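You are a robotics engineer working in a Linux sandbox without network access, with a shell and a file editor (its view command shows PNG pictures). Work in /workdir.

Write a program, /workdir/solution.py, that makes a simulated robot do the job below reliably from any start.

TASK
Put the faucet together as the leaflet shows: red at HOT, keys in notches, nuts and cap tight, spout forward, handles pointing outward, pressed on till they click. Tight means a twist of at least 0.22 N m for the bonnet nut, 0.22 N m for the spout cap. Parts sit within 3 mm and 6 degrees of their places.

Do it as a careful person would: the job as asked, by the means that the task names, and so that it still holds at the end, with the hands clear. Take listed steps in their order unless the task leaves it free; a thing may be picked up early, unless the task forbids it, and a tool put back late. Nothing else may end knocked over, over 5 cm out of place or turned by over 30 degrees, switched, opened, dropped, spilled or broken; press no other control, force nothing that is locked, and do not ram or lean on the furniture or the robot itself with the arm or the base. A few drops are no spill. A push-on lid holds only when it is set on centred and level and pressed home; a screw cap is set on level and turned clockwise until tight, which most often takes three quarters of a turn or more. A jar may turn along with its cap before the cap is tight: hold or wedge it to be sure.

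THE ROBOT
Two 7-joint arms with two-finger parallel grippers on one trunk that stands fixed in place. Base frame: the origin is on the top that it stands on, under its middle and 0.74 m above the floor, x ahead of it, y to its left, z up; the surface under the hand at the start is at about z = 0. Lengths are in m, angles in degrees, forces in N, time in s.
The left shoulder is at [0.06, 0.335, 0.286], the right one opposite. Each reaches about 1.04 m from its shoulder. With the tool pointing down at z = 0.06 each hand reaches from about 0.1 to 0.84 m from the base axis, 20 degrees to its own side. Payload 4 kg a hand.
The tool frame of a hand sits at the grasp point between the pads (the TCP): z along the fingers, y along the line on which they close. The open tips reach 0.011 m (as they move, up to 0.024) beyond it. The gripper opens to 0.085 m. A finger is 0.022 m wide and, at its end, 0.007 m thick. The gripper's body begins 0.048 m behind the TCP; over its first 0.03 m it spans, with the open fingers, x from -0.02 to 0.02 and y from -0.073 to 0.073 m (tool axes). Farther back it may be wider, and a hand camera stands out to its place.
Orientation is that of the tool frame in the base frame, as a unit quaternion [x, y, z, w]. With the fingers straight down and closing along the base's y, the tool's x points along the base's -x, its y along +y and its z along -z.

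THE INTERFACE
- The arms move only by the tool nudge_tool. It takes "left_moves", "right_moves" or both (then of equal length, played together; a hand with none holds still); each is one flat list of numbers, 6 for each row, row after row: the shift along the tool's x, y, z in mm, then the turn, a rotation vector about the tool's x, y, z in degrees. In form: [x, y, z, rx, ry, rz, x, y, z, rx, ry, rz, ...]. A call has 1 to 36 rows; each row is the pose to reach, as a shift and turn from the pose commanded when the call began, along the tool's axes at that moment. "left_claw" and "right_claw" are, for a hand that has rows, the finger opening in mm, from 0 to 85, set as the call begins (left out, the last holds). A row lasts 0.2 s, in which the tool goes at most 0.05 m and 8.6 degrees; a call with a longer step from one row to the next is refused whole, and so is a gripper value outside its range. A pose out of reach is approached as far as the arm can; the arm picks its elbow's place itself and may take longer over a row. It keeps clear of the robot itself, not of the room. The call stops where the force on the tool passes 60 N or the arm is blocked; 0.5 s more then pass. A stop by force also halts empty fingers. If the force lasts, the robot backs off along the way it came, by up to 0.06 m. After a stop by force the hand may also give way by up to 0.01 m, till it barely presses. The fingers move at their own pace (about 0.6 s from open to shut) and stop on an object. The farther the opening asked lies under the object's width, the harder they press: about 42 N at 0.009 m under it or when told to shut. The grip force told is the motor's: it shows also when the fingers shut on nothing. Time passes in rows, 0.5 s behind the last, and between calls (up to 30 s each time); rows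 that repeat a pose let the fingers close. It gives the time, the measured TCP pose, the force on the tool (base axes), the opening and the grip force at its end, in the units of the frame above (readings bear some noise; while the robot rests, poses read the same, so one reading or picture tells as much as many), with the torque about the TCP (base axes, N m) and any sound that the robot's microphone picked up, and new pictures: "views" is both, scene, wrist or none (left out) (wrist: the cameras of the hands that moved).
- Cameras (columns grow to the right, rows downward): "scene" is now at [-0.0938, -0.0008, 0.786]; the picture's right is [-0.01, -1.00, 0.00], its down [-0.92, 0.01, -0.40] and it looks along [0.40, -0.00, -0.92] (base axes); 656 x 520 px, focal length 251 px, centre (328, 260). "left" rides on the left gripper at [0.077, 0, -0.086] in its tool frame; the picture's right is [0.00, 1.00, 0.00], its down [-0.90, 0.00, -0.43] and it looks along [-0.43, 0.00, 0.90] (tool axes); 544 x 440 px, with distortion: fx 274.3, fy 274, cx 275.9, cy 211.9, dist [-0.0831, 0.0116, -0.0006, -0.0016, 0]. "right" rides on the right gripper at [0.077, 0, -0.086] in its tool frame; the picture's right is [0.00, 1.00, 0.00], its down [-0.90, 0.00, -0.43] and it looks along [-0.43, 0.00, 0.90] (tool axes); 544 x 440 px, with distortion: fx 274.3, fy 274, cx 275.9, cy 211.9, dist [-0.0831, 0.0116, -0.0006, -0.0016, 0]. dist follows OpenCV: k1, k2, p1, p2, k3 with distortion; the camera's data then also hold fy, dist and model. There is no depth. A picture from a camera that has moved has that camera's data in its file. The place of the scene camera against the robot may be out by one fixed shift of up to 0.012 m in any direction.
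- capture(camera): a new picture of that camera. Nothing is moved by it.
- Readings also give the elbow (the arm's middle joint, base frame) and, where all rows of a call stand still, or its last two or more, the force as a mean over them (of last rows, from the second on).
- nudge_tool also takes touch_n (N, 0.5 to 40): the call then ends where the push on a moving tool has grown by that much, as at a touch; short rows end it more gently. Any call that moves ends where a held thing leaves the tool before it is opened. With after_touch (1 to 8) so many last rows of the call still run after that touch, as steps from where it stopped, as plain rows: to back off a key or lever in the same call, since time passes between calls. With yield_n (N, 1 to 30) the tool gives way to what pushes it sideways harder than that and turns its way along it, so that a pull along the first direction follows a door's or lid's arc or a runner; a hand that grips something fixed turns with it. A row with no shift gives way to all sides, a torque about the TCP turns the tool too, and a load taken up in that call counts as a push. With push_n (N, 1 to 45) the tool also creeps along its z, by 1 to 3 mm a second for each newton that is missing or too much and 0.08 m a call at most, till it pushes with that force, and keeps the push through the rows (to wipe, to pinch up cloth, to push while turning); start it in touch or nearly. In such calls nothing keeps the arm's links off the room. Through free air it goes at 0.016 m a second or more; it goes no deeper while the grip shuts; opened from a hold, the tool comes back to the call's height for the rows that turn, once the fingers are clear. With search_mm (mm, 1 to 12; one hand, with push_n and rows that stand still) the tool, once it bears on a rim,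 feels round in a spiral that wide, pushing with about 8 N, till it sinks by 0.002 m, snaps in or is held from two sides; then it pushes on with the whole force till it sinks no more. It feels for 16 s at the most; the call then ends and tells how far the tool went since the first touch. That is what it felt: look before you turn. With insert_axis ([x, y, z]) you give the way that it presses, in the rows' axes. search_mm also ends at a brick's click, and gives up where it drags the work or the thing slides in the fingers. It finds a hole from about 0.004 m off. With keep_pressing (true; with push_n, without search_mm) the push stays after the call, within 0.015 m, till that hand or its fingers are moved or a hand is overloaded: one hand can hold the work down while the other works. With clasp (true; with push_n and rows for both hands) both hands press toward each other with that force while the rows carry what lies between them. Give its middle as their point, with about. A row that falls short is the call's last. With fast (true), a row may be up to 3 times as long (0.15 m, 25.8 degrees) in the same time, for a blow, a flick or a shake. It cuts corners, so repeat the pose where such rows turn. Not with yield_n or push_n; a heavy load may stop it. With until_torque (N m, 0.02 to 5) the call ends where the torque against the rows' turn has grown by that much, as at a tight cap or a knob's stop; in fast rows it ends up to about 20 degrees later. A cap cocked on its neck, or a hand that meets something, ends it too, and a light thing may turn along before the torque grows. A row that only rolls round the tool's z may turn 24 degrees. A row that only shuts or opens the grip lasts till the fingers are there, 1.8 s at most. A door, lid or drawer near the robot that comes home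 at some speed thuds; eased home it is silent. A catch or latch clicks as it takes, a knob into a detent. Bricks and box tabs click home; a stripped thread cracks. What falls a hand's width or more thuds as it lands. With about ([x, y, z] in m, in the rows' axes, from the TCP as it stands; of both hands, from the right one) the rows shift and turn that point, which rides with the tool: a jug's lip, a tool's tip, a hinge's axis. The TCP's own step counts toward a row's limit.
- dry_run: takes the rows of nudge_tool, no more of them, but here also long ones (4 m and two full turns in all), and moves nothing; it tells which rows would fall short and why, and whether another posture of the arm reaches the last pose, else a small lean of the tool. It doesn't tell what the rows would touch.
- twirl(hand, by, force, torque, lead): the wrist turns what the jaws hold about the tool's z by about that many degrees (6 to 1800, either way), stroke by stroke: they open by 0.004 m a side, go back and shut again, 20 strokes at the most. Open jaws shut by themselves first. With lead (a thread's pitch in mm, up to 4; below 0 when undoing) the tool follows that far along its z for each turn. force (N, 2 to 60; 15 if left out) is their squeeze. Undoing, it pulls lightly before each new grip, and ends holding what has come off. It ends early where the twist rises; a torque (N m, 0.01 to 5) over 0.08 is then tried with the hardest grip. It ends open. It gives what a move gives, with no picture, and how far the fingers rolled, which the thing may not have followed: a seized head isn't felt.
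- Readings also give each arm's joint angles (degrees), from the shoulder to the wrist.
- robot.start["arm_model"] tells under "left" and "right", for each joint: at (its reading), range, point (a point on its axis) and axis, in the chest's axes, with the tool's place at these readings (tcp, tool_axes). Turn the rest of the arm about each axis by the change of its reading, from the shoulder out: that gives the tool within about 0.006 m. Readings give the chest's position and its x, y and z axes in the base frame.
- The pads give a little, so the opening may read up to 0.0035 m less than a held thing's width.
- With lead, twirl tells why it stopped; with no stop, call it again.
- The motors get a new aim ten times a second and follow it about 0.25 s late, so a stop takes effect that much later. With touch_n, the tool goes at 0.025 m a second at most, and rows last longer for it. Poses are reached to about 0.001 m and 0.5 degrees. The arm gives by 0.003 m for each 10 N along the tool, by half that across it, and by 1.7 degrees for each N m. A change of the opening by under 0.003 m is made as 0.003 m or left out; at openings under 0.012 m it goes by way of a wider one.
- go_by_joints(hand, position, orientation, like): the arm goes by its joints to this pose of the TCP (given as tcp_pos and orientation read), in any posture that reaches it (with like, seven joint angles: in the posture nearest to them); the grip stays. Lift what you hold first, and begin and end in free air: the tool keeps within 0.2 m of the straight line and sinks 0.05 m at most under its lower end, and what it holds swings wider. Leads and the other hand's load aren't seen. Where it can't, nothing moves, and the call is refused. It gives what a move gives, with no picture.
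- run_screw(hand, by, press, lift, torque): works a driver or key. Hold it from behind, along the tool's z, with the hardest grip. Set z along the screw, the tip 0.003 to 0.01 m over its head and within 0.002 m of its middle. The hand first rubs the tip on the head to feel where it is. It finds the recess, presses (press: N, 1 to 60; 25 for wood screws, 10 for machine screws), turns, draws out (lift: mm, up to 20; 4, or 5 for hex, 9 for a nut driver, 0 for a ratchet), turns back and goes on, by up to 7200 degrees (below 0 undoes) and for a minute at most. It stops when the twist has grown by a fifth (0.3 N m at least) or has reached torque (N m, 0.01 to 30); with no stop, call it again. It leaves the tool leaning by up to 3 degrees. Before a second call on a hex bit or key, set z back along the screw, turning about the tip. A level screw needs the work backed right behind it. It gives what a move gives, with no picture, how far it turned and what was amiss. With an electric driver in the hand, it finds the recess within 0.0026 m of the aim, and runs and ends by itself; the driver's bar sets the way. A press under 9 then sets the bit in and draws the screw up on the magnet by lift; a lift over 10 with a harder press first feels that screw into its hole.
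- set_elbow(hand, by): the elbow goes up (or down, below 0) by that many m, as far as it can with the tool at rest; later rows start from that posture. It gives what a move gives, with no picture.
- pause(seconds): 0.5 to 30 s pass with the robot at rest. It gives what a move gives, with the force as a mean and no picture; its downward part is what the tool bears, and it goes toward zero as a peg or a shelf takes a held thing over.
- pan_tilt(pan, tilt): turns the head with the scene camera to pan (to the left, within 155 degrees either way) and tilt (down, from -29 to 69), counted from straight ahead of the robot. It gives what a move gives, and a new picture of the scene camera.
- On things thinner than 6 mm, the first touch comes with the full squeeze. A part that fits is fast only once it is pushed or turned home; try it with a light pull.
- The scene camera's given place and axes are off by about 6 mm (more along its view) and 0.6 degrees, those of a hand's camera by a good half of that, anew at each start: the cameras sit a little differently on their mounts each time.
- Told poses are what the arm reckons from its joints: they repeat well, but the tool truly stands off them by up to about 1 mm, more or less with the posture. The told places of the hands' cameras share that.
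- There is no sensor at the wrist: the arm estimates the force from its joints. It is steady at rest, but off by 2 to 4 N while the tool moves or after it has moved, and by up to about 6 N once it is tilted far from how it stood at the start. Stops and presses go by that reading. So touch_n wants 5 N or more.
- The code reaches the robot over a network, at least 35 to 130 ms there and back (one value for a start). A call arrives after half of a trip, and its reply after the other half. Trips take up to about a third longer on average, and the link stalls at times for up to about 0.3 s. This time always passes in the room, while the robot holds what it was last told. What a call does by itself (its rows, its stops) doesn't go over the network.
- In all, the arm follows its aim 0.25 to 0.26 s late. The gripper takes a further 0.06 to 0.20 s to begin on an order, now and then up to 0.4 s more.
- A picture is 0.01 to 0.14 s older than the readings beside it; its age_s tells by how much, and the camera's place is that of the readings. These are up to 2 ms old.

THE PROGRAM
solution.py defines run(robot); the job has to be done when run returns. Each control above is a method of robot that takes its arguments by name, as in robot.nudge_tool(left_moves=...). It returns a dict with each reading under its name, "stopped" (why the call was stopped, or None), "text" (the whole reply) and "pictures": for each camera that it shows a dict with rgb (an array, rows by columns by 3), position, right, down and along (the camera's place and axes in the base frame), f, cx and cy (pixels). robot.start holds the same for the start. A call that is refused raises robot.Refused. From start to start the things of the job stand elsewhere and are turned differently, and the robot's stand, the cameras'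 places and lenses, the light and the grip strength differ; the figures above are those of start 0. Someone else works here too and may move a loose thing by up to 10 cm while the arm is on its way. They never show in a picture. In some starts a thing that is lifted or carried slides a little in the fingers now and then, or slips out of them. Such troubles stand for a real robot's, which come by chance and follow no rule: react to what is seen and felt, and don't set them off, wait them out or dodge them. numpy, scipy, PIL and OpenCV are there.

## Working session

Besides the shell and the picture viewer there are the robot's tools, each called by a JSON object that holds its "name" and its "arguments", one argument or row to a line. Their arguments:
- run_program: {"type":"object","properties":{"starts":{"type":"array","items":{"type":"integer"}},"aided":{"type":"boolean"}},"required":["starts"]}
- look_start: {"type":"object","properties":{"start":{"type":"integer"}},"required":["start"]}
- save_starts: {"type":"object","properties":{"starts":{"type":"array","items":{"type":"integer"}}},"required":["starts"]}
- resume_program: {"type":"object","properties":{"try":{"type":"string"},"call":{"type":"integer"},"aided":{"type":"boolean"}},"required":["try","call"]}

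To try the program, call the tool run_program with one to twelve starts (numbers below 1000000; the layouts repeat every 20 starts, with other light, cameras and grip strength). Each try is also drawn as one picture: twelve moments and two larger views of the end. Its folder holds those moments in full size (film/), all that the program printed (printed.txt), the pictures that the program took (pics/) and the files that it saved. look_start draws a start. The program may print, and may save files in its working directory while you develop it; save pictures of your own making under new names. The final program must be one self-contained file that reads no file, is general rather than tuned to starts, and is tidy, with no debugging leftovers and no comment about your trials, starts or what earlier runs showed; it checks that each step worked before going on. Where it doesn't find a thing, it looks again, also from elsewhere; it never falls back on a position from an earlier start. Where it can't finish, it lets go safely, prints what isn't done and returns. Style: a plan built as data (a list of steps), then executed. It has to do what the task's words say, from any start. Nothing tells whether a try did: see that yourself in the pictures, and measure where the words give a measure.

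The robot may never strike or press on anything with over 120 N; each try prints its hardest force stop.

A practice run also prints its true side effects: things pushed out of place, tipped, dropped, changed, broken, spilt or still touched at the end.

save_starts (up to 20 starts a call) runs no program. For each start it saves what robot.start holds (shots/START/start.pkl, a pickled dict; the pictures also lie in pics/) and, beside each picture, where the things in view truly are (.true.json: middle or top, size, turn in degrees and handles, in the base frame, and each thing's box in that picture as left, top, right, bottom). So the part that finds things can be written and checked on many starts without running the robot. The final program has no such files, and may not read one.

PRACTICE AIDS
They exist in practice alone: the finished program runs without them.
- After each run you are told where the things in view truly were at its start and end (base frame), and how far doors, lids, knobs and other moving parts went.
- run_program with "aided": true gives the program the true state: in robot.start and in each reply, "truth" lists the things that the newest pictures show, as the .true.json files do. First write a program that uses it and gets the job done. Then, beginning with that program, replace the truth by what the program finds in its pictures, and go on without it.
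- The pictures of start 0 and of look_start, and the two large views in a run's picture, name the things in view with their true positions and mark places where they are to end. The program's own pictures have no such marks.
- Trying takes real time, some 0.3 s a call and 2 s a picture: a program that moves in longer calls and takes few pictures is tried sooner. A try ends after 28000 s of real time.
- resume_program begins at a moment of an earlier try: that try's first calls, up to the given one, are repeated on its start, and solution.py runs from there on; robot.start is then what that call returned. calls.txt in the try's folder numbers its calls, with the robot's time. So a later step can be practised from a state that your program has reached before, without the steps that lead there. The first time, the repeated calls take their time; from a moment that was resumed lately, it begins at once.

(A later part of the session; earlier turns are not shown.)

{"name": "run_program", "arguments": {
  "starts": [0,1,3,7,8,13,15,17,19],
  "aided": true
}}

```text
start 0: the program ran to its end; ended at 1612 s after 384 calls; force stops 0; side effects: none; picture: runs/017_start0/film.png
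truly, at the start (base frame, m): red cartridge middle [0.168, -0.235, 0.031], turned -60.0 degrees; blue cartridge middle [0.193, 0.121, 0.04], turned -6.0 degrees; bearing ring middle [0.17, -0.031, 0.013], turned 165.0 degrees; spout middle [0.261, 0.301, 0.032], turned 79.0 degrees; bonnet nut middle [0.377, 0.074, 0.021], turned -170.0 degrees; hot handle middle [0.366, 0.14, 0.026], turned 0.0 degrees; bonnet nut middle [0.323, 0.065, 0.021], turned 90.0 degrees; cold handle middle [0.1, 0.167, 0.013], turned -92.0 degrees; spout cap middle [0.262, 0.047, 0.026], turned -21.0 degrees; leaflet middle [0.544, 0.08, 0.133], turned -90.0 degrees; faucet body middle [0.35, -0.26, 0.071], turned -90.0 degrees; faucet parts board middle [0.285, 0.1, 0.031], turned -90.0 degrees
truly, at the end (base frame, m): red cartridge middle [0.35, -0.16, 0.103], turned -85.0 degrees; blue cartridge middle [0.35, -0.359, 0.103], turned 88.0 degrees; diverter valve middle [0.085, -0.003, 0.02], turned 70.0 degrees; bearing ring middle [0.17, -0.031, 0.013], turned 165.0 degrees; spout middle [0.261, 0.301, 0.032], turned 79.0 degrees; bonnet nut middle [0.256, -0.198, 0.012], turned 65.0 degrees; hot handle middle [0.366, 0.14, 0.026], turned 0.0 degrees; bonnet nut middle [0.17, -0.369, 0.02], turned 121.0 degrees; cold handle middle [0.1, 0.167, 0.013], turned -92.0 degrees; spout cap middle [0.262, 0.047, 0.026], turned -21.0 degrees; faucet body middle [0.35, -0.26, 0.071], turned -90.0 degrees; faucet parts board middle [0.285, 0.1, 0.031], turned -90.0 degrees; leaflet middle [0.544, 0.08, 0.133], turned -90.0 degrees
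red cartridge into HOT, key in the notch: DROPPED red cartridge from [ 349.3 -157.1  262.4]
red cartridge into HOT, key in the notch: the red cartridge did not come along
blue cartridge into COLD, key in the notch: DROPPED blue cartridge from [ 391.1 -241.3  220.4]
bonnet nut tight at HOT: DROPPED bonnet nut from [ 350.  -157.   206.9]
bonnet nut tight at HOT: DROPPED bonnet nut from [ 350.6 -156.4  230. ]
bonnet nut tight at HOT: no hand can get at the bonnet nut
bonnet nut tight at HOT: the bonnet nut has moved
bonnet nut tight at HOT: the bonnet nut has moved
out of test time

start 1: the program ran to its end; ended at 1668 s after 525 calls; force stops 0; side effects: none; picture: runs/017_start1/film.png
truly, at the start (base frame, m): red cartridge middle [0.095, 0.091, 0.031], turned 138.0 degrees; blue cartridge middle [0.365, 0.044, 0.04], turned -34.0 degrees; diverter valve middle [0.29, -0.069, 0.02], turned 49.0 degrees; bearing ring middle [0.138, -0.067, 0.004], turned -114.0 degrees; spout middle [0.315, 0.365, 0.016], turned 180.0 degrees; bonnet nut middle [0.421, 0.05, 0.021], turned -148.0 degrees; hot handle middle [0.416, 0.19, 0.026], turned 0.0 degrees; bonnet nut middle [0.373, 0.115, 0.021], turned 90.0 degrees; cold handle middle [0.248, 0.227, 0.026], turned -176.0 degrees; spout cap middle [0.297, 0.115, 0.026], turned 90.0 degrees; faucet body middle [0.4, -0.21, 0.071], turned -90.0 degrees; leaflet middle [0.599, 0.156, 0.133], turned -91.0 degrees; faucet parts board middle [0.335, 0.15, 0.031], turned -90.0 degrees
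truly, at the end (base frame, m): red cartridge middle [0.066, 0.027, 0.009], turned 166.0 degrees; blue cartridge middle [0.4, -0.31, 0.103], turned 90.0 degrees; diverter valve middle [0.4, -0.209, 0.134], turned 146.0 degrees; bearing ring middle [0.26, -0.15, 0.004], turned 153.0 degrees; spout middle [0.315, 0.365, 0.016], turned 180.0 degrees; bonnet nut middle [0.4, -0.109, 0.104], turned -144.0 degrees; hot handle middle [0.416, 0.19, 0.026], turned 0.0 degrees; bonnet nut middle [0.4, -0.312, 0.104], turned 80.0 degrees; cold handle middle [0.248, 0.227, 0.026], turned -176.0 degrees; spout cap middle [0.297, 0.115, 0.026], turned 90.0 degrees; faucet body middle [0.4, -0.21, 0.071], turned -90.0 degrees; faucet parts board middle [0.335, 0.15, 0.031], turned -90.0 degrees; leaflet middle [0.599, 0.156, 0.133], turned -91.0 degrees
red cartridge into HOT, key in the notch: DROPPED red cartridge from [ 97.   90.2 170.2]
red cartridge into HOT, key in the notch: no hand can get at the red cartridge
red cartridge into HOT, key in the notch: no hand can get at the red cartridge
red cartridge into HOT, key in the notch: no hand can get at the red cartridge
red cartridge into HOT, key in the notch: no hand can get at the red cartridge
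red cartridge into HOT, key in the notch: no hand can get at the red cartridge
FAILED red cartridge into HOT, key in the notch
blue cartridge into COLD, key in the notch: DROPPED blue cartridge from [ 401.7 -312.8  200.2]
blue cartridge into COLD, key in the notch: the blue cartridge does not go on
bonnet nut tight at HOT: DROPPED bonnet nut from [423.2   6.6 164.3]
bonnet nut tight at COLD: DROPPED bonnet nut from [ 454.9 -170.2  195.5]
diverter into the post: DROPPED diverter from [ 325.8 -100.5  235.1]
diverter into the post: the diverter is not in sight
diverter into the post: the fingers missed the diverter
out of test time

start 3: the program ran to its end; ended at 1675 s after 548 calls; force stops 0; side effects: faucet hot nut was dropped, not set down; faucet spout was dropped, not set down; faucet cold nut was dropped, not set down; picture: runs/017_start3/film.png
truly, at the start (base frame, m): red cartridge middle [0.222, 0.103, 0.04], turned 105.0 degrees; blue cartridge middle [0.426, 0.021, 0.019], turned 176.0 degrees; diverter valve middle [0.294, 0.136, 0.029], turned -65.0 degrees; bearing ring middle [0.131, 0.105, 0.004], turned -32.0 degrees; spout middle [0.34, 0.396, 0.036], turned 30.0 degrees; bonnet nut middle [0.436, 0.178, 0.021], turned 56.0 degrees; hot handle middle [0.431, 0.252, 0.026], turned -23.0 degrees; bonnet nut middle [0.348, 0.145, 0.021], turned -73.0 degrees; cold handle middle [0.28, 0.24, 0.026], turned 0.0 degrees; spout cap middle [0.226, 0.161, 0.026], turned 102.0 degrees; faucet body middle [0.4, -0.16, 0.071], turned -90.0 degrees; leaflet middle [0.594, 0.18, 0.133], turned -90.0 degrees; faucet parts board middle [0.335, 0.2, 0.031], turned -90.0 degrees
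truly, at the end (base frame, m): red cartridge middle [0.4, -0.06, 0.103], turned -87.0 degrees; blue cartridge middle [0.4, -0.259, 0.103], turned 92.0 degrees; diverter valve middle [0.476, 0.034, 0.007], turned 48.0 degrees; bearing ring middle [0.401, -0.16, 0.076], turned -76.0 degrees; spout middle [0.31, -0.164, 0.128], turned -87.0 degrees; bonnet nut middle [0.4, -0.261, 0.104], turned -10.0 degrees; hot handle middle [0.435, 0.253, 0.026], turned -21.0 degrees; bonnet nut middle [0.4, -0.058, 0.104], turned 30.0 degrees; cold handle middle [0.285, 0.236, 0.026], turned 2.0 degrees; spout cap middle [0.234, 0.155, 0.026], turned 104.0 degrees; faucet parts board middle [0.341, 0.198, 0.031], turned -88.0 degrees; leaflet middle [0.601, 0.183, 0.133], turned -89.0 degrees; faucet body middle [0.4, -0.16, 0.071], turned -90.0 degrees
red cartridge into HOT, key in the notch: DROPPED red cartridge from [379.5 -27.6 192.7]
blue cartridge into COLD, key in the notch: the left arm was stopped: stopped (left hand): the held thing left the tool; the commanded pose is now the measured one
blue cartridge into COLD, key in the notch: DROPPED blue cartridge from [ 379.7 -206.6  202.3]
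bonnet nut tight at HOT: DROPPED bonnet nut from [402.3 -47.2 232.8]
bonnet nut tight at COLD: DROPPED bonnet nut from [ 401.4 -261.4  245.7]
diverter into the post: DROPPED diverter from [ 401.3 -158.9  244.9]
diverter into the post: the diverter is not in sight
diverter into the post: no hand can get at the diverter
diverter into the post: no hand can get at the diverter
diverter into the post: no hand can get at the diverter
diverter into the post: no hand can get at the diverter
FAILED diverter into the post
bearing ring over the post: DROPPED bearing ring from [189.4 107.5 110.5]
spout over the post: DROPPED spout from [419.7 -37.2 228.7]
out of test time

start 7: the program ran to its end; ended at 1454 s after 318 calls; force stops 0; side effects: none; picture: runs/017_start7/film.png
truly, at the start (base frame, m): red cartridge middle [0.082, 0.155, 0.031], turned 150.0 degrees; blue cartridge middle [0.274, 0.025, 0.031], turned -159.0 degrees; diverter valve middle [0.295, -0.023, 0.02], turned -154.0 degrees; bearing ring middle [0.158, 0.057, 0.004], turned -92.0 degrees; spout middle [0.331, 0.446, 0.037], turned -130.0 degrees; bonnet nut middle [0.434, 0.238, 0.021], turned 33.0 degrees; hot handle middle [0.408, 0.306, 0.026], turned 9.0 degrees; bonnet nut middle [0.372, 0.188, 0.021], turned -9.0 degrees; cold handle middle [0.274, 0.292, 0.026], turned 0.0 degrees; spout cap middle [0.216, 0.213, 0.026], turned 65.0 degrees; faucet body middle [0.4, -0.11, 0.071], turned -90.0 degrees; leaflet middle [0.594, 0.23, 0.133], turned -90.0 degrees; faucet parts board middle [0.329, 0.252, 0.031], turned -90.0 degrees
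truly, at the end (base frame, m): red cartridge middle [0.4, -0.011, 0.103], turned -90.0 degrees; blue cartridge middle [0.4, -0.209, 0.103], turned 89.0 degrees; diverter valve middle [0.295, -0.023, 0.02], turned -154.0 degrees; bearing ring middle [0.158, 0.057, 0.004], turned -92.0 degrees; spout middle [0.331, 0.446, 0.037], turned -130.0 degrees; bonnet nut middle [0.434, 0.238, 0.021], turned 33.0 degrees; hot handle middle [0.408, 0.306, 0.026], turned 9.0 degrees; cold handle middle [0.274, 0.292, 0.026], turned 0.0 degrees; spout cap middle [0.216, 0.213, 0.026], turned 65.0 degrees; faucet body middle [0.4, -0.11, 0.071], turned -90.0 degrees
red cartridge into HOT, key in the notch: DROPPED red cartridge from [250.9 106.  181.4]
blue cartridge into COLD, key in the notch: DROPPED blue cartridge from [ 375.2 -221.5  320.6]
bonnet nut tight at HOT: DROPPED bonnet nut from [399.8  -8.6 256.4]
bonnet nut tight at HOT: the bonnet nut is not where it was
bonnet nut tight at HOT: the bonnet nut is not where it was
bonnet nut tight at HOT: the bonnet nut is not where it was
bonnet nut tight at HOT: the bonnet nut is not where it was
out of test time

start 8: the program ran to its end; ended at 1724 s after 631 calls; force stops 0; side effects: none; picture: runs/017_start8/film.png
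truly, at the start (base frame, m): red cartridge middle [0.137, 0.166, 0.031], turned 146.0 degrees; blue cartridge middle [0.222, 0.073, 0.031], turned 19.0 degrees; diverter valve middle [0.435, 0.448, 0.02], turned 15.0 degrees; bearing ring middle [0.184, 0.296, 0.011], turned -104.0 degrees; spout middle [0.356, 0.365, 0.059], turned -90.0 degrees; bonnet nut middle [0.435, 0.209, 0.021], turned 45.0 degrees; hot handle middle [0.44, 0.287, 0.026], turned 0.0 degrees; bonnet nut middle [0.356, 0.166, 0.021], turned 34.0 degrees; cold handle middle [0.28, 0.29, 0.026], turned 0.0 degrees; spout cap middle [0.235, 0.153, 0.026], turned 99.0 degrees; faucet body middle [0.4, -0.11, 0.071], turned -90.0 degrees; leaflet middle [0.598, 0.208, 0.133], turned -90.0 degrees; faucet parts board middle [0.335, 0.25, 0.031], turned -90.0 degrees
truly, at the end (base frame, m): blue cartridge middle [0.4, -0.21, 0.103], turned 90.0 degrees; diverter valve middle [0.482, 0.091, 0.007], turned -32.0 degrees; bearing ring middle [0.4, -0.109, 0.076], turned 126.0 degrees; spout middle [0.156, -0.178, 0.017], turned -147.0 degrees; bonnet nut middle [0.4, -0.212, 0.104], turned -90.0 degrees; hot handle middle [0.44, 0.287, 0.026], turned 0.0 degrees; bonnet nut middle [0.4, -0.009, 0.104], turned 26.0 degrees; cold handle middle [0.28, 0.29, 0.026], turned 0.0 degrees; spout cap middle [0.305, -0.046, 0.02], turned 84.0 degrees; faucet body middle [0.4, -0.11, 0.071], turned -90.0 degrees
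red cartridge into HOT, key in the notch: DROPPED red cartridge from [264.6 113.3 170.9]
blue cartridge into COLD, key in the notch: DROPPED blue cartridge from [ 402.4 -209.5  324.4]
blue cartridge into COLD, key in the notch: the blue cartridge does not go on
bonnet nut tight at HOT: DROPPED bonnet nut from [369.  142.2 102.2]
bonnet nut tight at COLD: DROPPED bonnet nut from [ 457.5 -110.7  200. ]
diverter into the post: DROPPED diverter from [502.2  73.  212.9]
diverter into the post: the diverter is not where it was
diverter into the post: the diverter is not where it was
diverter into the post: the diverter is not where it was
diverter into the post: no hand can get at the diverter
diverter into the post: no hand can get at the diverter
FAILED diverter into the post
bearing ring over the post: DROPPED bearing ring from [ 403.9 -112.6  215.2]
bearing ring over the post: the bearing ring is not where it was
spout over the post: DROPPED spout from [375.5 363.8 152.9]
spout cap tight: DROPPED spout cap from [ 400.3 -108.7  219.9]
spout cap tight: the spout cap has slipped out of the fingers
spout cap tight: the left arm was stopped: stopped (left hand): the held thing left the tool; the commanded pose is now the measured one
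out of test time

start 13: the program ran to its end; ended at 1762 s after 604 calls; force stops 0; side effects: none; picture: runs/017_start13/film.png
truly, at the start (base frame, m): red cartridge middle [0.64, 0.582, 0.031], turned 103.0 degrees; blue cartridge middle [0.322, 0.252, 0.031], turned 12.0 degrees; diverter valve middle [0.267, 0.545, 0.02], turned 118.0 degrees; bearing ring middle [0.461, 0.57, 0.009], turned -164.0 degrees; spout middle [0.652, 0.501, 0.059], turned -135.0 degrees; bonnet nut middle [0.544, 0.292, 0.021], turned 160.0 degrees; hot handle middle [0.641, 0.406, 0.026], turned -45.0 degrees; bonnet nut middle [0.557, 0.383, 0.021], turned 45.0 degrees; cold handle middle [0.545, 0.502, 0.026], turned -45.0 degrees; spout cap middle [0.504, 0.437, 0.026], turned 45.0 degrees; faucet body middle [0.347, 0.134, 0.071], turned -135.0 degrees; faucet parts board middle [0.555, 0.435, 0.031], turned -135.0 degrees; leaflet middle [0.737, 0.249, 0.133], turned -135.0 degrees
truly, at the end (base frame, m): red cartridge middle [0.75, 0.465, 0.012], turned -135.0 degrees; blue cartridge middle [0.276, 0.064, 0.103], turned 45.0 degrees; diverter valve middle [0.346, 0.135, 0.135], turned -37.0 degrees; bearing ring middle [0.343, 0.137, 0.138], turned 78.0 degrees; spout middle [0.471, -0.001, 0.032], turned 179.0 degrees; bonnet nut middle [0.418, 0.206, 0.104], turned 150.0 degrees; hot handle middle [0.641, 0.406, 0.026], turned -45.0 degrees; bonnet nut middle [0.347, 0.52, 0.02], turned -151.0 degrees; cold handle middle [0.545, 0.502, 0.026], turned -45.0 degrees; spout cap middle [0.504, 0.437, 0.026], turned 45.0 degrees; faucet parts board middle [0.555, 0.435, 0.031], turned -135.0 degrees; faucet body middle [0.346, 0.134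, 0.071], turned -135.0 degrees; leaflet middle [0.737, 0.249, 0.133], turned -135.0 degrees
red cartridge into HOT, key in the notch: DROPPED red cartridge from [644.5 581.6 252.3]
red cartridge into HOT, key in the notch: no hand can get at the red cartridge
red cartridge into HOT, key in the notch: no hand can get at the red cartridge
red cartridge into HOT, key in the notch: no hand can get at the red cartridge
red cartridge into HOT, key in the notch: no hand can get at the red cartridge
red cartridge into HOT, key in the notch: no hand can get at the red cartridge
FAILED red cartridge into HOT, key in the notch
blue cartridge into COLD, key in the notch: DROPPED blue cartridge from [312.5 199.8 167.4]
blue cartridge into COLD, key in the notch: the fingers missed the blue cartridge
bonnet nut tight at HOT: DROPPED bonnet nut from [544.9 292.3 125.4]
bonnet nut tight at COLD: DROPPED bonnet nut from [449.8 157.6 182.7]
bonnet nut tight at COLD: the left arm cannot go there: it found no way there; nothing moved
bonnet nut tight at COLD: the left arm cannot go there: it found no way there; nothing moved
bonnet nut tight at COLD: the left arm cannot go there: it found no way there; nothing moved
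bonnet nut tight at COLD: the left arm cannot go there: it found no way there; nothing moved
bonnet nut tight at COLD: the left arm cannot go there: it found no way there; nothing moved
FAILED bonnet nut tight at COLD
hands clear: the left arm cannot go there: it found no way there; nothing moved
hands clear: the left arm cannot go there: it found no way there; nothing moved
hands clear: the left arm cannot go there: it found no way there; nothing moved
hands clear: the left arm cannot go there: it found no way there; nothing moved
hands clear: the left arm cannot go there: it found no way there; nothing moved
hands clear: the left arm cannot go there: it found no way there; nothing moved
diverter into the post: DROPPED diverter from [340.  484.  144.8]
diverter into the post: the diverter has moved
diverter into the post: the diverter has moved
diverter into the post: the diverter has moved
bearing ring over the post: DROPPED bearing ring from [347.5 134.9 213.5]
bearing ring over the post: the bearing ring is not where it was
out of test time

start 15: the program ran to its end; ended at 1633 s after 503 calls; force stops 0; side effects: none; picture: runs/017_start15/film.png
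truly, at the start (base frame, m): red cartridge middle [0.17, -0.198, 0.031], turned 153.0 degrees; blue cartridge middle [0.243, 0.03, 0.04], turned -72.0 degrees; diverter valve middle [0.413, 0.302, 0.02], turned -176.0 degrees; bearing ring middle [0.335, 0.34, 0.004], turned 103.0 degrees; spout middle [0.356, 0.215, 0.059], turned -90.0 degrees; bonnet nut middle [0.424, 0.04, 0.021], turned 96.0 degrees; hot handle middle [0.416, 0.14, 0.026], turned 0.0 degrees; bonnet nut middle [0.358, 0.056, 0.021], turned -54.0 degrees; cold handle middle [0.28, 0.14, 0.026], turned 0.0 degrees; spout cap middle [0.297, 0.065, 0.026], turned 90.0 degrees; faucet body middle [0.4, -0.26, 0.071], turned -90.0 degrees; leaflet middle [0.6, 0.063, 0.133], turned -90.0 degrees; faucet parts board middle [0.335, 0.1, 0.031], turned -90.0 degrees
truly, at the end (base frame, m): red cartridge middle [0.233, 0.092, 0.018], turned 172.0 degrees; blue cartridge middle [0.4, -0.359, 0.103], turned 90.0 degrees; diverter valve middle [0.492, 0.095, 0.007], turned 3.0 degrees; bearing ring middle [0.335, 0.34, 0.004], turned 103.0 degrees; spout middle [0.356, 0.215, 0.059], turned -90.0 degrees; bonnet nut middle [0.4, -0.158, 0.104], turned 29.0 degrees; hot handle middle [0.416, 0.14, 0.026], turned 0.0 degrees; bonnet nut middle [0.4, -0.361, 0.104], turned -104.0 degrees; cold handle middle [0.28, 0.14, 0.026], turned 0.0 degrees; spout cap middle [0.297, 0.065, 0.026], turned 90.0 degrees; faucet body middle [0.4, -0.26, 0.071], turned -90.0 degrees; leaflet middle [0.601, 0.063, 0.133], turned -90.0 degrees
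red cartridge into HOT, key in the notch: DROPPED red cartridge from [ 400.6 -157.9  256.4]
red cartridge into HOT, key in the notch: the left arm cannot go there: it found no way there; nothing moved
red cartridge into HOT, key in the notch: the left arm cannot go there: it found no way there; nothing moved
red cartridge into HOT, key in the notch: the left arm cannot go there: it found no way there; nothing moved
red cartridge into HOT, key in the notch: the left arm cannot go there: it found no way there; nothing moved
red cartridge into HOT, key in the notch: the left arm cannot go there: it found no way there; nothing moved
FAILED red cartridge into HOT, key in the notch
hands clear: the left arm cannot go there: it found no way there; nothing moved
hands clear: the left arm cannot go there: it found no way there; nothing moved
hands clear: the left arm cannot go there: it found no way there; nothing moved
hands clear: the left arm cannot go there: it found no way there; nothing moved
hands clear: the left arm cannot go there: it found no way there; nothing moved
hands clear: the left arm cannot go there: it found no way there; nothing moved
blue cartridge into COLD, key in the notch: DROPPED blue cartridge from [ 414.  -317.7  331.8]
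bonnet nut tight at HOT: DROPPED bonnet nut from [427.3 -45.7 141.7]
bonnet nut tight at COLD: DROPPED bonnet nut from [357.9  57.3 239.1]
bonnet nut tight at COLD: the bonnet nut is not where it was
diverter into the post: DROPPED diverter from [530.6  82.5 278.5]
diverter into the post: the diverter is not in sight
diverter into the post: the diverter is not where it was
out of test time

start 17: the program ran to its end; ended at 1812 s after 486 calls; force stops 0; side effects: none; picture: runs/017_start17/film.png
truly, at the start (base frame, m): red cartridge middle [0.115, 0.098, 0.031], turned 134.0 degrees; blue cartridge middle [0.349, -0.069, 0.031], turned -49.0 degrees; diverter valve middle [0.195, -0.012, 0.029], turned -144.0 degrees; bearing ring middle [0.249, -0.124, 0.004], turned -38.0 degrees; spout middle [0.356, 0.215, 0.059], turned -90.0 degrees; bonnet nut middle [0.411, -0.02, 0.021], turned 58.0 degrees; hot handle middle [0.416, 0.14, 0.026], turned 0.0 degrees; bonnet nut middle [0.334, -0.001, 0.021], turned -61.0 degrees; cold handle middle [0.28, 0.14, 0.026], turned 0.0 degrees; spout cap middle [0.225, 0.08, 0.026], turned 20.0 degrees; leaflet middle [0.601, 0.128, 0.133], turned -90.0 degrees; faucet body middle [0.4, -0.26, 0.071], turned -90.0 degrees; faucet parts board middle [0.335, 0.1, 0.031], turned -90.0 degrees
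truly, at the end (base frame, m): diverter valve middle [0.349, -0.035, 0.016], turned 119.0 degrees; bearing ring middle [0.249, -0.124, 0.004], turned -38.0 degrees; spout middle [0.356, 0.215, 0.059], turned -90.0 degrees; bonnet nut middle [0.4, -0.158, 0.104], turned 95.0 degrees; hot handle middle [0.416, 0.14, 0.026], turned 0.0 degrees; bonnet nut middle [0.4, -0.361, 0.104], turned -18.0 degrees; cold handle middle [0.28, 0.14, 0.026], turned 0.0 degrees; spout cap middle [0.226, 0.08, 0.026], turned 18.0 degrees; faucet parts board middle [0.335, 0.1, 0.031], turned -90.0 degrees; faucet body middle [0.4, -0.26, 0.071], turned -90.0 degrees; leaflet middle [0.601, 0.128, 0.133], turned -90.0 degrees
red cartridge into HOT, key in the notch: DROPPED red cartridge from [117.   97.9 114.9]
red cartridge into HOT, key in the notch: the red cartridge is not in sight
blue cartridge into COLD, key in the notch: DROPPED blue cartridge from [ 357.4 -210.7  313.4]
bonnet nut tight at HOT: DROPPED bonnet nut from [419.  -82.7 168.6]
bonnet nut tight at COLD: DROPPED bonnet nut from [ 377.9 -360.7  324.2]
diverter into the post: DROPPED diverter from [306.1 -69.6 175.6]
out of test time

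start 19: the program ran to its end; ended at 1543 s after 373 calls; force stops 0; side effects: none; picture: runs/017_start19/film.png
truly, at the start (base frame, m): red cartridge middle [0.624, 0.336, 0.031], turned 160.0 degrees; blue cartridge middle [0.285, 0.362, 0.031], turned -114.0 degrees; diverter valve middle [0.495, 0.29, 0.029], turned 11.0 degrees; bearing ring middle [0.221, 0.232, 0.004], turned -31.0 degrees; spout middle [0.581, 0.289, 0.059], turned -135.0 degrees; bonnet nut middle [0.54, 0.117, 0.021], turned 45.0 degrees; hot handle middle [0.57, 0.194, 0.026], turned -45.0 degrees; bonnet nut middle [0.508, 0.166, 0.021], turned 140.0 degrees; cold handle middle [0.411, 0.361, 0.026], turned 13.0 degrees; spout cap middle [0.454, 0.228, 0.026], turned 98.0 degrees; faucet body middle [0.276, -0.078, 0.071], turned -135.0 degrees; leaflet middle [0.652, 0.019, 0.133], turned -135.0 degrees; faucet parts board middle [0.484, 0.223, 0.031], turned -135.0 degrees
truly, at the end (base frame, m): blue cartridge middle [0.205, -0.148, 0.103], turned 45.0 degrees; diverter valve middle [0.495, 0.29, 0.029], turned 11.0 degrees; bearing ring middle [0.221, 0.232, 0.004], turned -31.0 degrees; spout middle [0.581, 0.289, 0.059], turned -135.0 degrees; bonnet nut middle [0.345, -0.002, 0.122], turned -11.0 degrees; hot handle middle [0.57, 0.194, 0.026], turned -45.0 degrees; bonnet nut middle [0.383, 0.062, 0.019], turned 79.0 degrees; cold handle middle [0.411, 0.361, 0.026], turned 13.0 degrees; spout cap middle [0.454, 0.228, 0.026], turned 98.0 degrees; leaflet middle [0.652, 0.019, 0.133], turned -135.0 degrees; faucet body middle [0.276, -0.078, 0.071], turned -135.0 degrees; faucet parts board middle [0.484, 0.223, 0.031], turned -135.0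 degrees
red cartridge into HOT, key in the notch: DROPPED red cartridge from [628.1 334.4 166.3]
blue cartridge into COLD, key in the notch: DROPPED blue cartridge from [ 225.5 -136.5  224.9]
bonnet nut tight at HOT: DROPPED bonnet nut from [349.4  -7.1 209.2]
bonnet nut tight at HOT: the bonnet nut is not where it was
bonnet nut tight at HOT: the bonnet nut is not where it was
bonnet nut tight at HOT: the bonnet nut is not where it was
bonnet nut tight at HOT: DROPPED bonnet nut from [348.5  -6.2 243.2]
out of test time
```

```bash
cd /workdir && cat src/a_head.py src/b_shapes.py src/c_models.py
```

```text
"""Puts the faucet together as its leaflet shows.

Every thing has a small geometric model. The models are matched to camera pictures to find the things,
and serve as obstacles when grasps and arm paths are planned. PLAN, at the end, lists the steps.

Poses are 4x4 matrices in the base frame, lengths are in metres and angles in degrees; only the
models are written in millimetres.
"""
import itertools
from copy import copy
from dataclasses import dataclass
from functools import cached_property, lru_cache

import cv2
import numpy as np
from scipy.interpolate import PchipInterpolator
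from scipy.linalg import block_diag
from scipy.spatial.transform import Rotation

MM = 0.001
X, Y, Z = np.eye(3)
UPRIGHT = np.eye(4)
DOWN = np.diag([-1.0, 1.0, -1.0, 1.0])


class Setback(Exception):
    """Something did not work out, but may at another attempt."""


# ---------------------------------------------------------------- poses

def frame(position=(0, 0, 0), rotation=np.eye(3)):
    pose = np.eye(4)
    pose[:3, :3], pose[:3, 3] = rotation, position
    return pose


def shift(x=0.0, y=0.0, z=0.0):
    return frame((x, y, z))


def turn(axis, degrees):
    return frame(rotation=cv2.Rodrigues(np.radians(degrees) * np.asarray(axis, float))[0])


def carry(pose, points):
    return points @ pose[:3, :3].T + pose[:3, 3]


def carry_back(pose, points):
    return (points - pose[:3, 3]) @ pose[:3, :3]


def invert(pose):
    return np.linalg.inv(pose)


def displaced(pose, change, pivot=np.zeros(3)):
    """The pose after a shift and a turn (rotation vector, radians) in base axes, about a point of its own."""
    rotation = cv2.Rodrigues(np.array(change[3:], float))[0] @ pose[:3, :3]
    return frame(carry(pose, pivot) + change[:3] - rotation @ pivot, rotation)


def difference(pose, origin, pivot=np.zeros(3)):
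    """The change that displaces origin to pose."""
    turned = Rotation.from_matrix(pose[:3, :3] @ origin[:3, :3].T)
    return np.r_[carry(pose, pivot) - carry(origin, pivot), turned.as_rotvec()]


def apart(one, other):
    """Distance and angle between two poses."""
    change = difference(one, other)
    return length(change[:3]), np.degrees(length(change[3:]))


def length(vectors):
    return np.sqrt(np.einsum('...i,...i', vectors, vectors))


def unit(vectors):
    return vectors / np.maximum(length(vectors), 1e-12)[..., None]


def tilt_of(pose):
    return np.degrees(np.arccos(np.clip(pose[2, 2], -1, 1)))


def yaw_of(pose):
    return np.degrees(np.arctan2(pose[1, 0] - pose[0, 1], pose[0, 0] + pose[1, 1]))


def wrapped(degrees):
    return (degrees + 180) % 360 - 180


def grid(*axes):
    return np.stack(np.meshgrid(*axes, indexing='ij'), -1).reshape(-1, len(axes)).astype(float)


def thinned(rows, count):
    """At most count of the rows, spread over all of them."""
    return rows if len(rows) <= count else rows[np.linspace(0, len(rows) - 1, count).astype(int)]


# ---------------------------------------------------------------- shapes
# A shape has sharp edges (rows of point and tangent) and a skin (rows of point and normal).

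def outside(*gaps):
    """Signed distance to a solid, from the signed distances to its bounding faces."""
    worst = np.maximum.reduce(gaps)
    return np.where(worst > 0, np.sqrt(sum(np.maximum(gap, 0) ** 2 for gap in gaps)), worst)


class Block:
    """A box, given by its spans along x, y and z; its edges are rounded by bevel."""

    def __init__(self, colour, *spans, bevel=0):
        self.colour, self.bevel = colour, bevel * MM
        low, high = np.array(spans, float).T * MM
        self.centre, self.half = (low + high) / 2, (high - low) / 2
        pitch = max(1.2 * MM, self.half.max() / 14)
        ticks = [(np.arange(n) + 0.5) / n * 2 - 1 for n in np.ceil(2 * self.half / pitch).astype(int)]
        edges, skin = [], []
        for i, axis in enumerate(np.eye(3)):
            rows = grid(*[ticks[k] if k == i else [-1, 1] for k in range(3)])
            edges.append(np.c_[self.centre + rows * self.half, np.tile(axis, (len(rows), 1))])
            rows = grid(*[[-1, 1] if k == i else ticks[k] for k in range(3)])
            skin.append(np.c_[self.centre + rows * self.half, rows * axis])
        self.edges, self.skin = np.vstack(edges), np.vstack(skin)

    def distance(self, points):
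        return outside(*(np.abs(points - self.centre) - self.half + self.bevel).T) - self.bevel

    def covers(self, points, margin=0.0):
        """Which points are over or under it."""
        return np.all(np.abs(points - self.centre)[:, :2] < self.half[:2] - margin, 1)

    def contour(self, eye):
        """All edges of a sharp box; of a rounded one, those that turn away from the eye."""
        if not self.bevel:
            return self.edges
        points, tangents = np.hsplit(self.edges, 2)
        outward = np.sign(points - self.centre) * (1 - tangents)
        normals = unit(np.cross(tangents, eye - points))
        normals *= np.sign(np.einsum('ij,ij->i', normals, outward))[:, None]
        return np.c_[points + self.bevel * (normals - outward), tangents][np.all(normals * outward >= 0, 1)]


class Tube:
    """A round shape, swept smoothly through rows of (x, y, z, radius) that share one y."""

    def __init__(self, colour, *rows, bore=0, rims=(0, -1)):
        self.colour, self.bore, self.rows = colour, bore * MM, np.array(rows, float) * MM
        arc = np.r_[0, np.cumsum(length(np.diff(self.rows, axis=0)))]
        pitch = max(1.5 * MM, arc[-1] / 70)
        fine = PchipInterpolator(arc, self.rows)(np.linspace(0, arc[-1], max(3, int(arc[-1] / pitch))))
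        centres, radii = fine[:, None, :3], fine[:, None, 3:]
        ahead = unit(np.gradient(centres, axis=0))
        angles = np.linspace(0, 2 * np.pi, 36, endpoint=False)[:, None]
        spokes = np.cos(angles) * np.cross(Y, ahead) + np.sin(angles) * Y
        around = np.cross(ahead, spokes)
        surface = centres + radii * spokes
        self.mesh = np.concatenate([surface, unit(np.cross(around, np.gradient(surface, axis=0)))], -1)
        edges, skin = [np.empty((0, 6))], [self.mesh[:, ::2].reshape(-1, 6)] * int(arc[-1] > 2 * MM)
        for end in rims:
            outer, normal = radii[end].item(), np.tile(ahead[end] * (-1 if end == 0 else 1), (len(angles), 1))
            edges += [np.c_[centres[end] + r * spokes[end], around[end]] for r in (outer, self.bore) if r]
            skin += [np.c_[centres[end] + r * spokes[end], normal] for r in np.linspace(self.bore, outer, 5)[1:-1]]
        self.edges, self.skin = np.vstack(edges), np.vstack(skin)

    def distance(self, points):
        nearest = np.inf
        for start, end in zip(self.rows, self.rows[1:]):
            span, offsets = length((end - start)[:3]), points - start[:3]
            along = offsets @ (end - start)[:3] / span
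            radial = np.sqrt(np.maximum(np.einsum('ij,ij->i', offsets, offsets) - along ** 2, 0))
            side = radial - start[3] - (end - start)[3] * np.clip(along / span, 0, 1)
            if self.bore:
                side = np.maximum(side, self.bore - radial)
            nearest = np.minimum(nearest, outside(side, np.abs(along - span / 2) - span / 2))
        return nearest

    def contour(self, eye):
        """The rims, and the places where the surface turns away from the eye."""
        facing = np.einsum('ijk,ijk->ij', unit(eye - self.mesh[..., :3]), self.mesh[..., 3:])
        found = []
        for here, there, f0, f1 in ((self.mesh[:-1], self.mesh[1:], facing[:-1], facing[1:]),
                                    (self.mesh, np.roll(self.mesh, 1, 1), facing, np.roll(facing, 1, 1))):
            flips = f0 * f1 < 0
            found.append(here[flips] + (there - here)[flips] * (f0[flips] / (f0 - f1)[flips])[:, None])
        points, normals = np.hsplit(np.vstack(found), 2)
        return np.vstack([self.edges, np.c_[points, unit(np.cross(normals, eye - points))]])


def lathe(colour, *profile, at=(0, 0), **more):
    """An upright Tube through rows of (z, radius)."""
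    return Tube(colour, *[(*at, z, radius) for z, radius in profile], **more)


def tip_reach(opening):
    """How far the fingertips are beyond the TCP."""
    return np.sqrt(0.05715 ** 2 - (opening / 2 - 0.0049) ** 2) - 0.0325


class Grasp:
    """A way to hold a thing. The fingertips pass a place by bite and lie off it by aside (mm). The hand is spun about
    that place's z, pitched about the line on which it closes and rolled about the fingers. Only a final grasp will do
    for fitting the thing."""

    def __init__(self, place, spin, width, pitch=0, bite=0, final=True, penalty=0.0, roll=0, aside=0):
        self.spin, self.width, self.penalty = spin, width * MM, penalty + min(abs(pitch), 45) / 25
        self.tool = (place @ turn(Z, spin) @ DOWN @ turn(Y, pitch) @ turn(Z, roll)
                     @ shift(aside * MM, 0, bite * MM - tip_reach(self.width)))
        self.final = final and self.tool[2, 2] < -0.85


def round_grasps(width, height, pitches, **more):
    """Grasps across a round thing, from all sides."""
    return [Grasp(shift(z=height * MM), spin, width, pitch, **more)
            for spin in range(0, 360, 15) for pitch in pitches]


def end_grasps(height, bite):
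    """Grasps of a round thing by its two ends, for when it lies against something."""
    return [grasp for roll in (-90, 90) for aside in (0, -7, 7)
            for grasp in round_grasps(height, height / 2, [90], bite=bite, penalty=2, roll=roll, aside=aside)]


class Thing:
    """A rigid thing: its shapes, the ways to lie and to be held, and its pose (None while unknown)."""

    def __init__(self, name, shapes, rests=(UPRIGHT,), grasps=(), round_=False, key=None, berth=0.0, set_downs=(),
                 reversible=False):
        self.name, self.shapes, self.grasps = name, shapes, grasps
        self.round, self.key, self.berth, self.reversible = round_, key, berth, reversible
        self.skin = np.vstack([shape.skin for shape in shapes])
        self.colours = np.concatenate([[shape.colour] * len(shape.skin) for shape in shapes])
        bare = self.distance(self.skin[:, :3] + 0.3 * MM * self.skin[:, 3:]) > 0
        self.skin, self.colours = self.skin[bare], self.colours[bare]
        self.middle = (self.skin[:, :3].min(0) + self.skin[:, :3].max(0)) / 2
        self.reach = length(self.skin[:, :3] - self.middle).max()
        self.rests = [self.grounded(way) for way in rests]
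        self.set_downs = [self.grounded(way) for way in set_downs or rests[:2]]
        self.pose, self.fitted = None, False
        self.lost_at, self.stops, self.approaches = None, [], []

    def grounded(self, pose):
        """The pose, raised or lowered so that the thing's lowest point is at height 0."""
        return shift(z=-carry(pose, self.skin[:, :3])[:, 2].min()) @ pose

    def attitudes(self):
        """Poses on the ground, with the middle over the origin, that cover all the ways to be turned."""
        for tilt in np.arange(0, 91 if self.reversible else 181, 22.5 if self.round else 30):
            around = np.linspace(0, 360, max(1, round(12 * np.sin(np.radians(tilt)))), endpoint=False)
            for yaw, spin in itertools.product(*((around, [0]) if self.round else (range(0, 360, 30), around))):
                yield self.grounded(turn(Z, yaw) @ turn(Y, tilt) @ turn(Z, spin) @ frame(-self.middle))

    @property
    def centre(self):
        return carry(self.pose, self.middle)

    def distance(self, points):
        """Signed distances of points that are given in the thing's own frame."""
        return np.minimum.reduce([shape.distance(points) for shape in self.shapes])

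    def hides(self, points, eye):
        """Which points it hides from the eye, all in its own frame."""
        rays = unit(eye - points)
        closest = np.einsum('ij,ij->i', self.middle - points, rays)
        miss = length(points + rays * closest[:, None] - self.middle)
        chord = np.sqrt(np.maximum(self.reach ** 2 - miss ** 2, 0))
        gone, last = np.maximum(closest - chord, MM), np.minimum(closest + chord, length(eye - points))
        hidden, active = np.zeros(len(points), bool), np.flatnonzero(gone < last)
        for stride in MM * 1.2 ** np.arange(14):
            if not len(active):
                break
            gaps = self.distance(points[active] + rays[active] * gone[active, None])
            hidden[active] = gaps < -0.3 * MM
            gone[active] += np.maximum(gaps + 0.5 * MM, stride)
            active = active[~hidden[active] & (gone[active] < last[active])]
        return hidden

    def seen_from(self, eye, pose, count=200):
        """The edges (point, tangent), the coloured spots and their colours that show from the eye."""
        eye = carry_back(pose, eye)
        edges = thinned(np.vstack([shape.contour(eye) for shape in self.shapes]), 2 * count)
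        rays, normals = unit(eye - self.skin[:, :3]), self.skin[:, 3:]
        facing = np.einsum('ij,ij->i', rays, normals)
        mirrors_ceiling = (2 * facing[:, None] * normals - rays) @ pose[2, :3] > 0.55
        spots = np.flatnonzero((facing > 0.4) & ((self.colours != 'chrome') | mirrors_ceiling))
        spots = thinned(spots, count)
        shows = ~self.hides(np.vstack([edges[:, :3], self.skin[spots, :3]]), eye)
        edges, spots = edges[shows[:len(edges)]], spots[shows[len(edges):]]
        return (np.c_[carry(pose, edges[:, :3]), edges[:, 3:] @ pose[:3, :3].T],
                carry(pose, self.skin[spots, :3]), self.colours[spots])


# ---------------------------------------------------------------- the things of the job
# A part's origin is the middle of its foot; keys, levers and the spout's tube lie along its x.
# The body's x points away from the user and its y toward HOT.

SEAT_Y = 101.6


def cartridge(colour):
    shapes = [lathe(colour, (0, 9.7), (35.3, 9.7)), lathe('brass', (35.3, 4.8), (60.3, 4.8))]
    key = Thing('key', [Block('white', (9, 13.6), (-1.9, 1.9), (19, 32.5))])
    grasps = (round_grasps(10, 42, [0]) + round_grasps(10, 43, [-20, 20]) + round_grasps(10, 44.5, [-45, -35, 35, 45])
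              + round_grasps(19.5, 8, [-90, -70, 70, 90], bite=4)
              + round_grasps(10, 47, [-90, -70, 70, 90], bite=4, penalty=0.5) + end_grasps(60.3, 3))
    for grasp in grasps:
        grasp.penalty += 0.4 * (1 - grasp.tool[0, 0])
    return Thing(f'{colour} cartridge', shapes, [UPRIGHT, turn(Y, -90)], grasps, True, key, berth=0.002)


def nut():
    shapes = [lathe('chrome', (0, 19.7), (20, 19.6), bore=15.6, rims=(0,)),
              lathe('chrome', (20, 19.6), (24, 19.4), bore=5.9, rims=(-1,)),
              lathe('chrome', (20, 15.6), (21, 15.6), bore=5.9, rims=(0,))]
    grasps = (round_grasps(38.5, 5, [0]) + round_grasps(38.5, 10, [-45, -20, 20, 45], final=False)
              + round_grasps(38.5, 14, [-135, 135, 180]) + round_grasps(38.5, 12, [-90, 90], bite=6) + end_grasps(24, 0))
    return Thing('bonnet nut', shapes, [UPRIGHT, turn(Y, 90), turn(Y, 180)], grasps, True)


def diverter():
    shapes = [lathe('pale', (0, 7.3), (24.2, 7.3)), lathe('pale', (24.2, 5.9), (40, 5.9))]
    grasps = (round_grasps(12, 29.5, [0]) + round_grasps(12, 33, [-20, 20]) + round_grasps(12, 31, [-35, 35])
              + round_grasps(14.5, 11, [-45, 45], bite=-2.5) + round_grasps(14.5, 12, [-90, 90], bite=4)
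              + end_grasps(40, 2))
    return Thing('diverter', shapes, [UPRIGHT, turn(Y, 90)], grasps, True)


def ring():
    grasps = (round_grasps(44, 1.7, [0]) + round_grasps(44, 4.5, [-15, 15], penalty=1)
              + round_grasps(44, 3.9, [-90, -50, 50, 90], bite=4) + end_grasps(7.7, -8))
    shapes = [lathe('dark', (0, 21.9), (7.7, 21.9), bore=14.6)]
    return Thing('bearing ring', shapes, [UPRIGHT, turn(Y, 90)], grasps, True, set_downs=[UPRIGHT, turn(Y, 40)],
                 reversible=True)


def spout():
    path = [(19, 24.4), (40, 31.3), (70, 44.4), (120, 70.8), (148, 84.6), (169, 87.3), (182, 79.3), (188.5, 47)]
    shapes = [lathe('chrome', (0, 20.7), (49.5, 20.7), bore=14),
              Tube('chrome', *[(x, 0, z, 9.5) for x, z in path], rims=(-1,))]
    rolls = [(0, 12)] + [(side * roll, bite) for roll, bite in ((20, 11), (45, 9), (50, 4), (62, 6), (90, 7))
                         for side in (1, -1)]
    grasps = [Grasp(shift(x * MM, 0, z * MM) @ turn((0.9, 0, 0.435), roll), spin, 19, pitch, bite, final=x == 70,
                    penalty=abs(roll) / 25 + (spin == 0) + abs(x - 70) / 8)
              for x, z in ((70, 44.4), (52, 36.2), (92, 55.6)) for spin in (0, 180) for roll, bite in rolls
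              for pitch in range(-40, 41, 20) if x > 60 or abs(pitch) < 30]
    on_nozzle, on_side = turn(Y, 14), [turn(X, side * 90) @ turn(Z, -side * 3.4) for side in (1, -1)]
    tipping = [on_nozzle, turn(X, 10) @ on_nozzle, turn(X, -10) @ on_nozzle, *on_side]
    return Thing('spout', shapes, [UPRIGHT, on_nozzle, *on_side], grasps, set_downs=tipping)


def cap():
    shapes = [lathe('chrome', (0, 20), (25, 20), bore=14.3, rims=(0,)), lathe('chrome', (25, 20), (30.4, 17)),
              lathe('chrome', (30.4, 17), (33.2, 8), (34, 0.1), rims=())]
    grasps = (round_grasps(39.5, 8, [0]) + round_grasps(39.5, 10, [-45, -20, 20, 45], final=False)
              + round_grasps(39.5, 16, [-135, 135, 180]) + round_grasps(39.5, 13, [-90, 90], bite=6) + end_grasps(34, 6))
    return Thing('spout cap', shapes, [UPRIGHT, turn(Y, 90), turn(Y, 180)], grasps, True)


def handle(colour):
    shapes = [lathe('chrome', (0, 18.6), (33.4, 10.5), bore=5.4), lathe(colour, (33.4, 8.8), (34.5, 8.8), rims=(-1,)),
              Block('chrome', (8, 71.8), (-6.5, 6.5), (22.6, 31.3), bevel=3.3)]
    grasps = [Grasp(shift(x * MM, 0, 27 * MM), spin, 12.7, pitch, 8, penalty=(x - 29) / 20 + (spin == 0) / 2)
              for x, lean in ((29, 20), (45, 40), (60, 40)) for spin in (0, 180) for pitch in range(-lean, 41, 20)]
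    round_tip = [(55, 4), (75, 4), (95, 4), (115, 4), (133, -3), (146, -1), (160, 1.5), (180, 4), (200, 1.5)]
    grasps += [Grasp(shift(x * MM, 0, 27 * MM) @ turn(Y, angle), spin, 12.7, bite=bite, penalty=2.8 - bite / 4)
               for x in (35, 55) for angle, bite in round_tip if x > 50 or angle > 150 for spin in (0, 180)]
    grasps += [grasp for grasp in round_grasps(35.5, 8, [-90, 90], bite=3, penalty=2) if grasp.tool[0, 2] > -0.6]
    grasps += [Grasp(shift(x * MM, 0, 27 * MM) @ turn(Z, angle) @ turn(Y, 90), spin, 8.7, bite=4, aside=aside,
                     penalty=abs(aside) / 4)
               for x in (35, 58) for angle in range(-110, 111, 20) if x > 50 or abs(angle) > 60
               for spin in (90, 270) for aside in (0, -6, 6)[:3 if x > 50 else 1]]
    on_side, lever_up = [turn(X, side * 101) @ turn(Z, -side * 6) for side in (1, -1)], turn(Y, -102)
    tipping = [UPRIGHT, turn(Y, -25), turn(X, 28), turn(X, -28), *on_side, lever_up]
    return Thing(f'{colour} handle', shapes, [UPRIGHT, *on_side, turn(Y, 177), lever_up], grasps, set_downs=tipping)


def socket(y, heights, radius, bore=0):
    """Something on the body that a part goes into or over."""
    return Thing('socket', [lathe('brass', *[(z, radius) for z in heights], at=(0, y), bore=bore, rims=(-1,))])


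POST = socket(0, (72, 142), 13.1, 8.7)
HOT_SEAT, COLD_SEAT = (socket(y, (72, 97.2), 14.5, 10.7) for y in (SEAT_Y, -SEAT_Y))
HOT_STEM, COLD_STEM = (socket(y, (112, 132.3), 4.8) for y in (SEAT_Y, -SEAT_Y))


def body():
    shapes = [Block('brown', (-60, 60), (-150, 150), (0, 52), bevel=3),
              Block('chrome', (-26.2, 26.2), (-131, 131), (45, 72), bevel=4)]
    shapes += [Block('white', (-56.1, -33.7), (y - 30.3, y + 30.3), (52.2, 52.4)) for y in (SEAT_Y, -SEAT_Y)]
    return Thing('faucet body', shapes + POST.shapes + HOT_SEAT.shapes + COLD_SEAT.shapes)


def board():
    shapes = [Block('wood', (-144.5, 144.5), (-149.5, 149.5), (0, 9)),
              lathe('wood', (9, 12.8), (41, 12.8), at=(109.7, 115.2), rims=(-1,)),
              lathe('wood', (9, 16), (60.5, 16), at=(-76, 115.2), bore=12.2, rims=(-1,))]
    return Thing('board', shapes)


def leaflet():
    shapes = [Block('white', (0, 3), (-210, 210), (8, 305)), Block('white', (0, 3), (-20, 20), (0, 8))]
    return Thing('leaflet', shapes, [turn(Y, 30)], berth=0.01)


def easel():
    """The foot of the stand that the leaflet leans on."""
    return Thing('easel', [Block('dark', (15, 193), (-210, 210), (0, 20))])


def open_fingers():
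    """The pale faces that the wide open fingers turn to their hand's camera, in the tool frame."""
    return Thing('fingers', [Block('pale', (10.9, 11), span, (-26.8, 7.25)) for span in ((-49.25, -44.2), (44.2, 49.25))])


def robot_stand():
    shapes = [lathe('white', (0, 50), (340, 54), at=(60, y)) for y in (335, -335)]
    shapes += [lathe('dark', (0, 49), (50, 49)), Block('dark', (-50, 73), (-34, 34), (50, 92)),
               Tube('dark', (0, 0, 60, 24), (-160, 0, 760, 28)), Block('dark', (-210, -50), (-80, 80), (720, 880))]
    return Thing('robot', shapes, berth=0.004)
```

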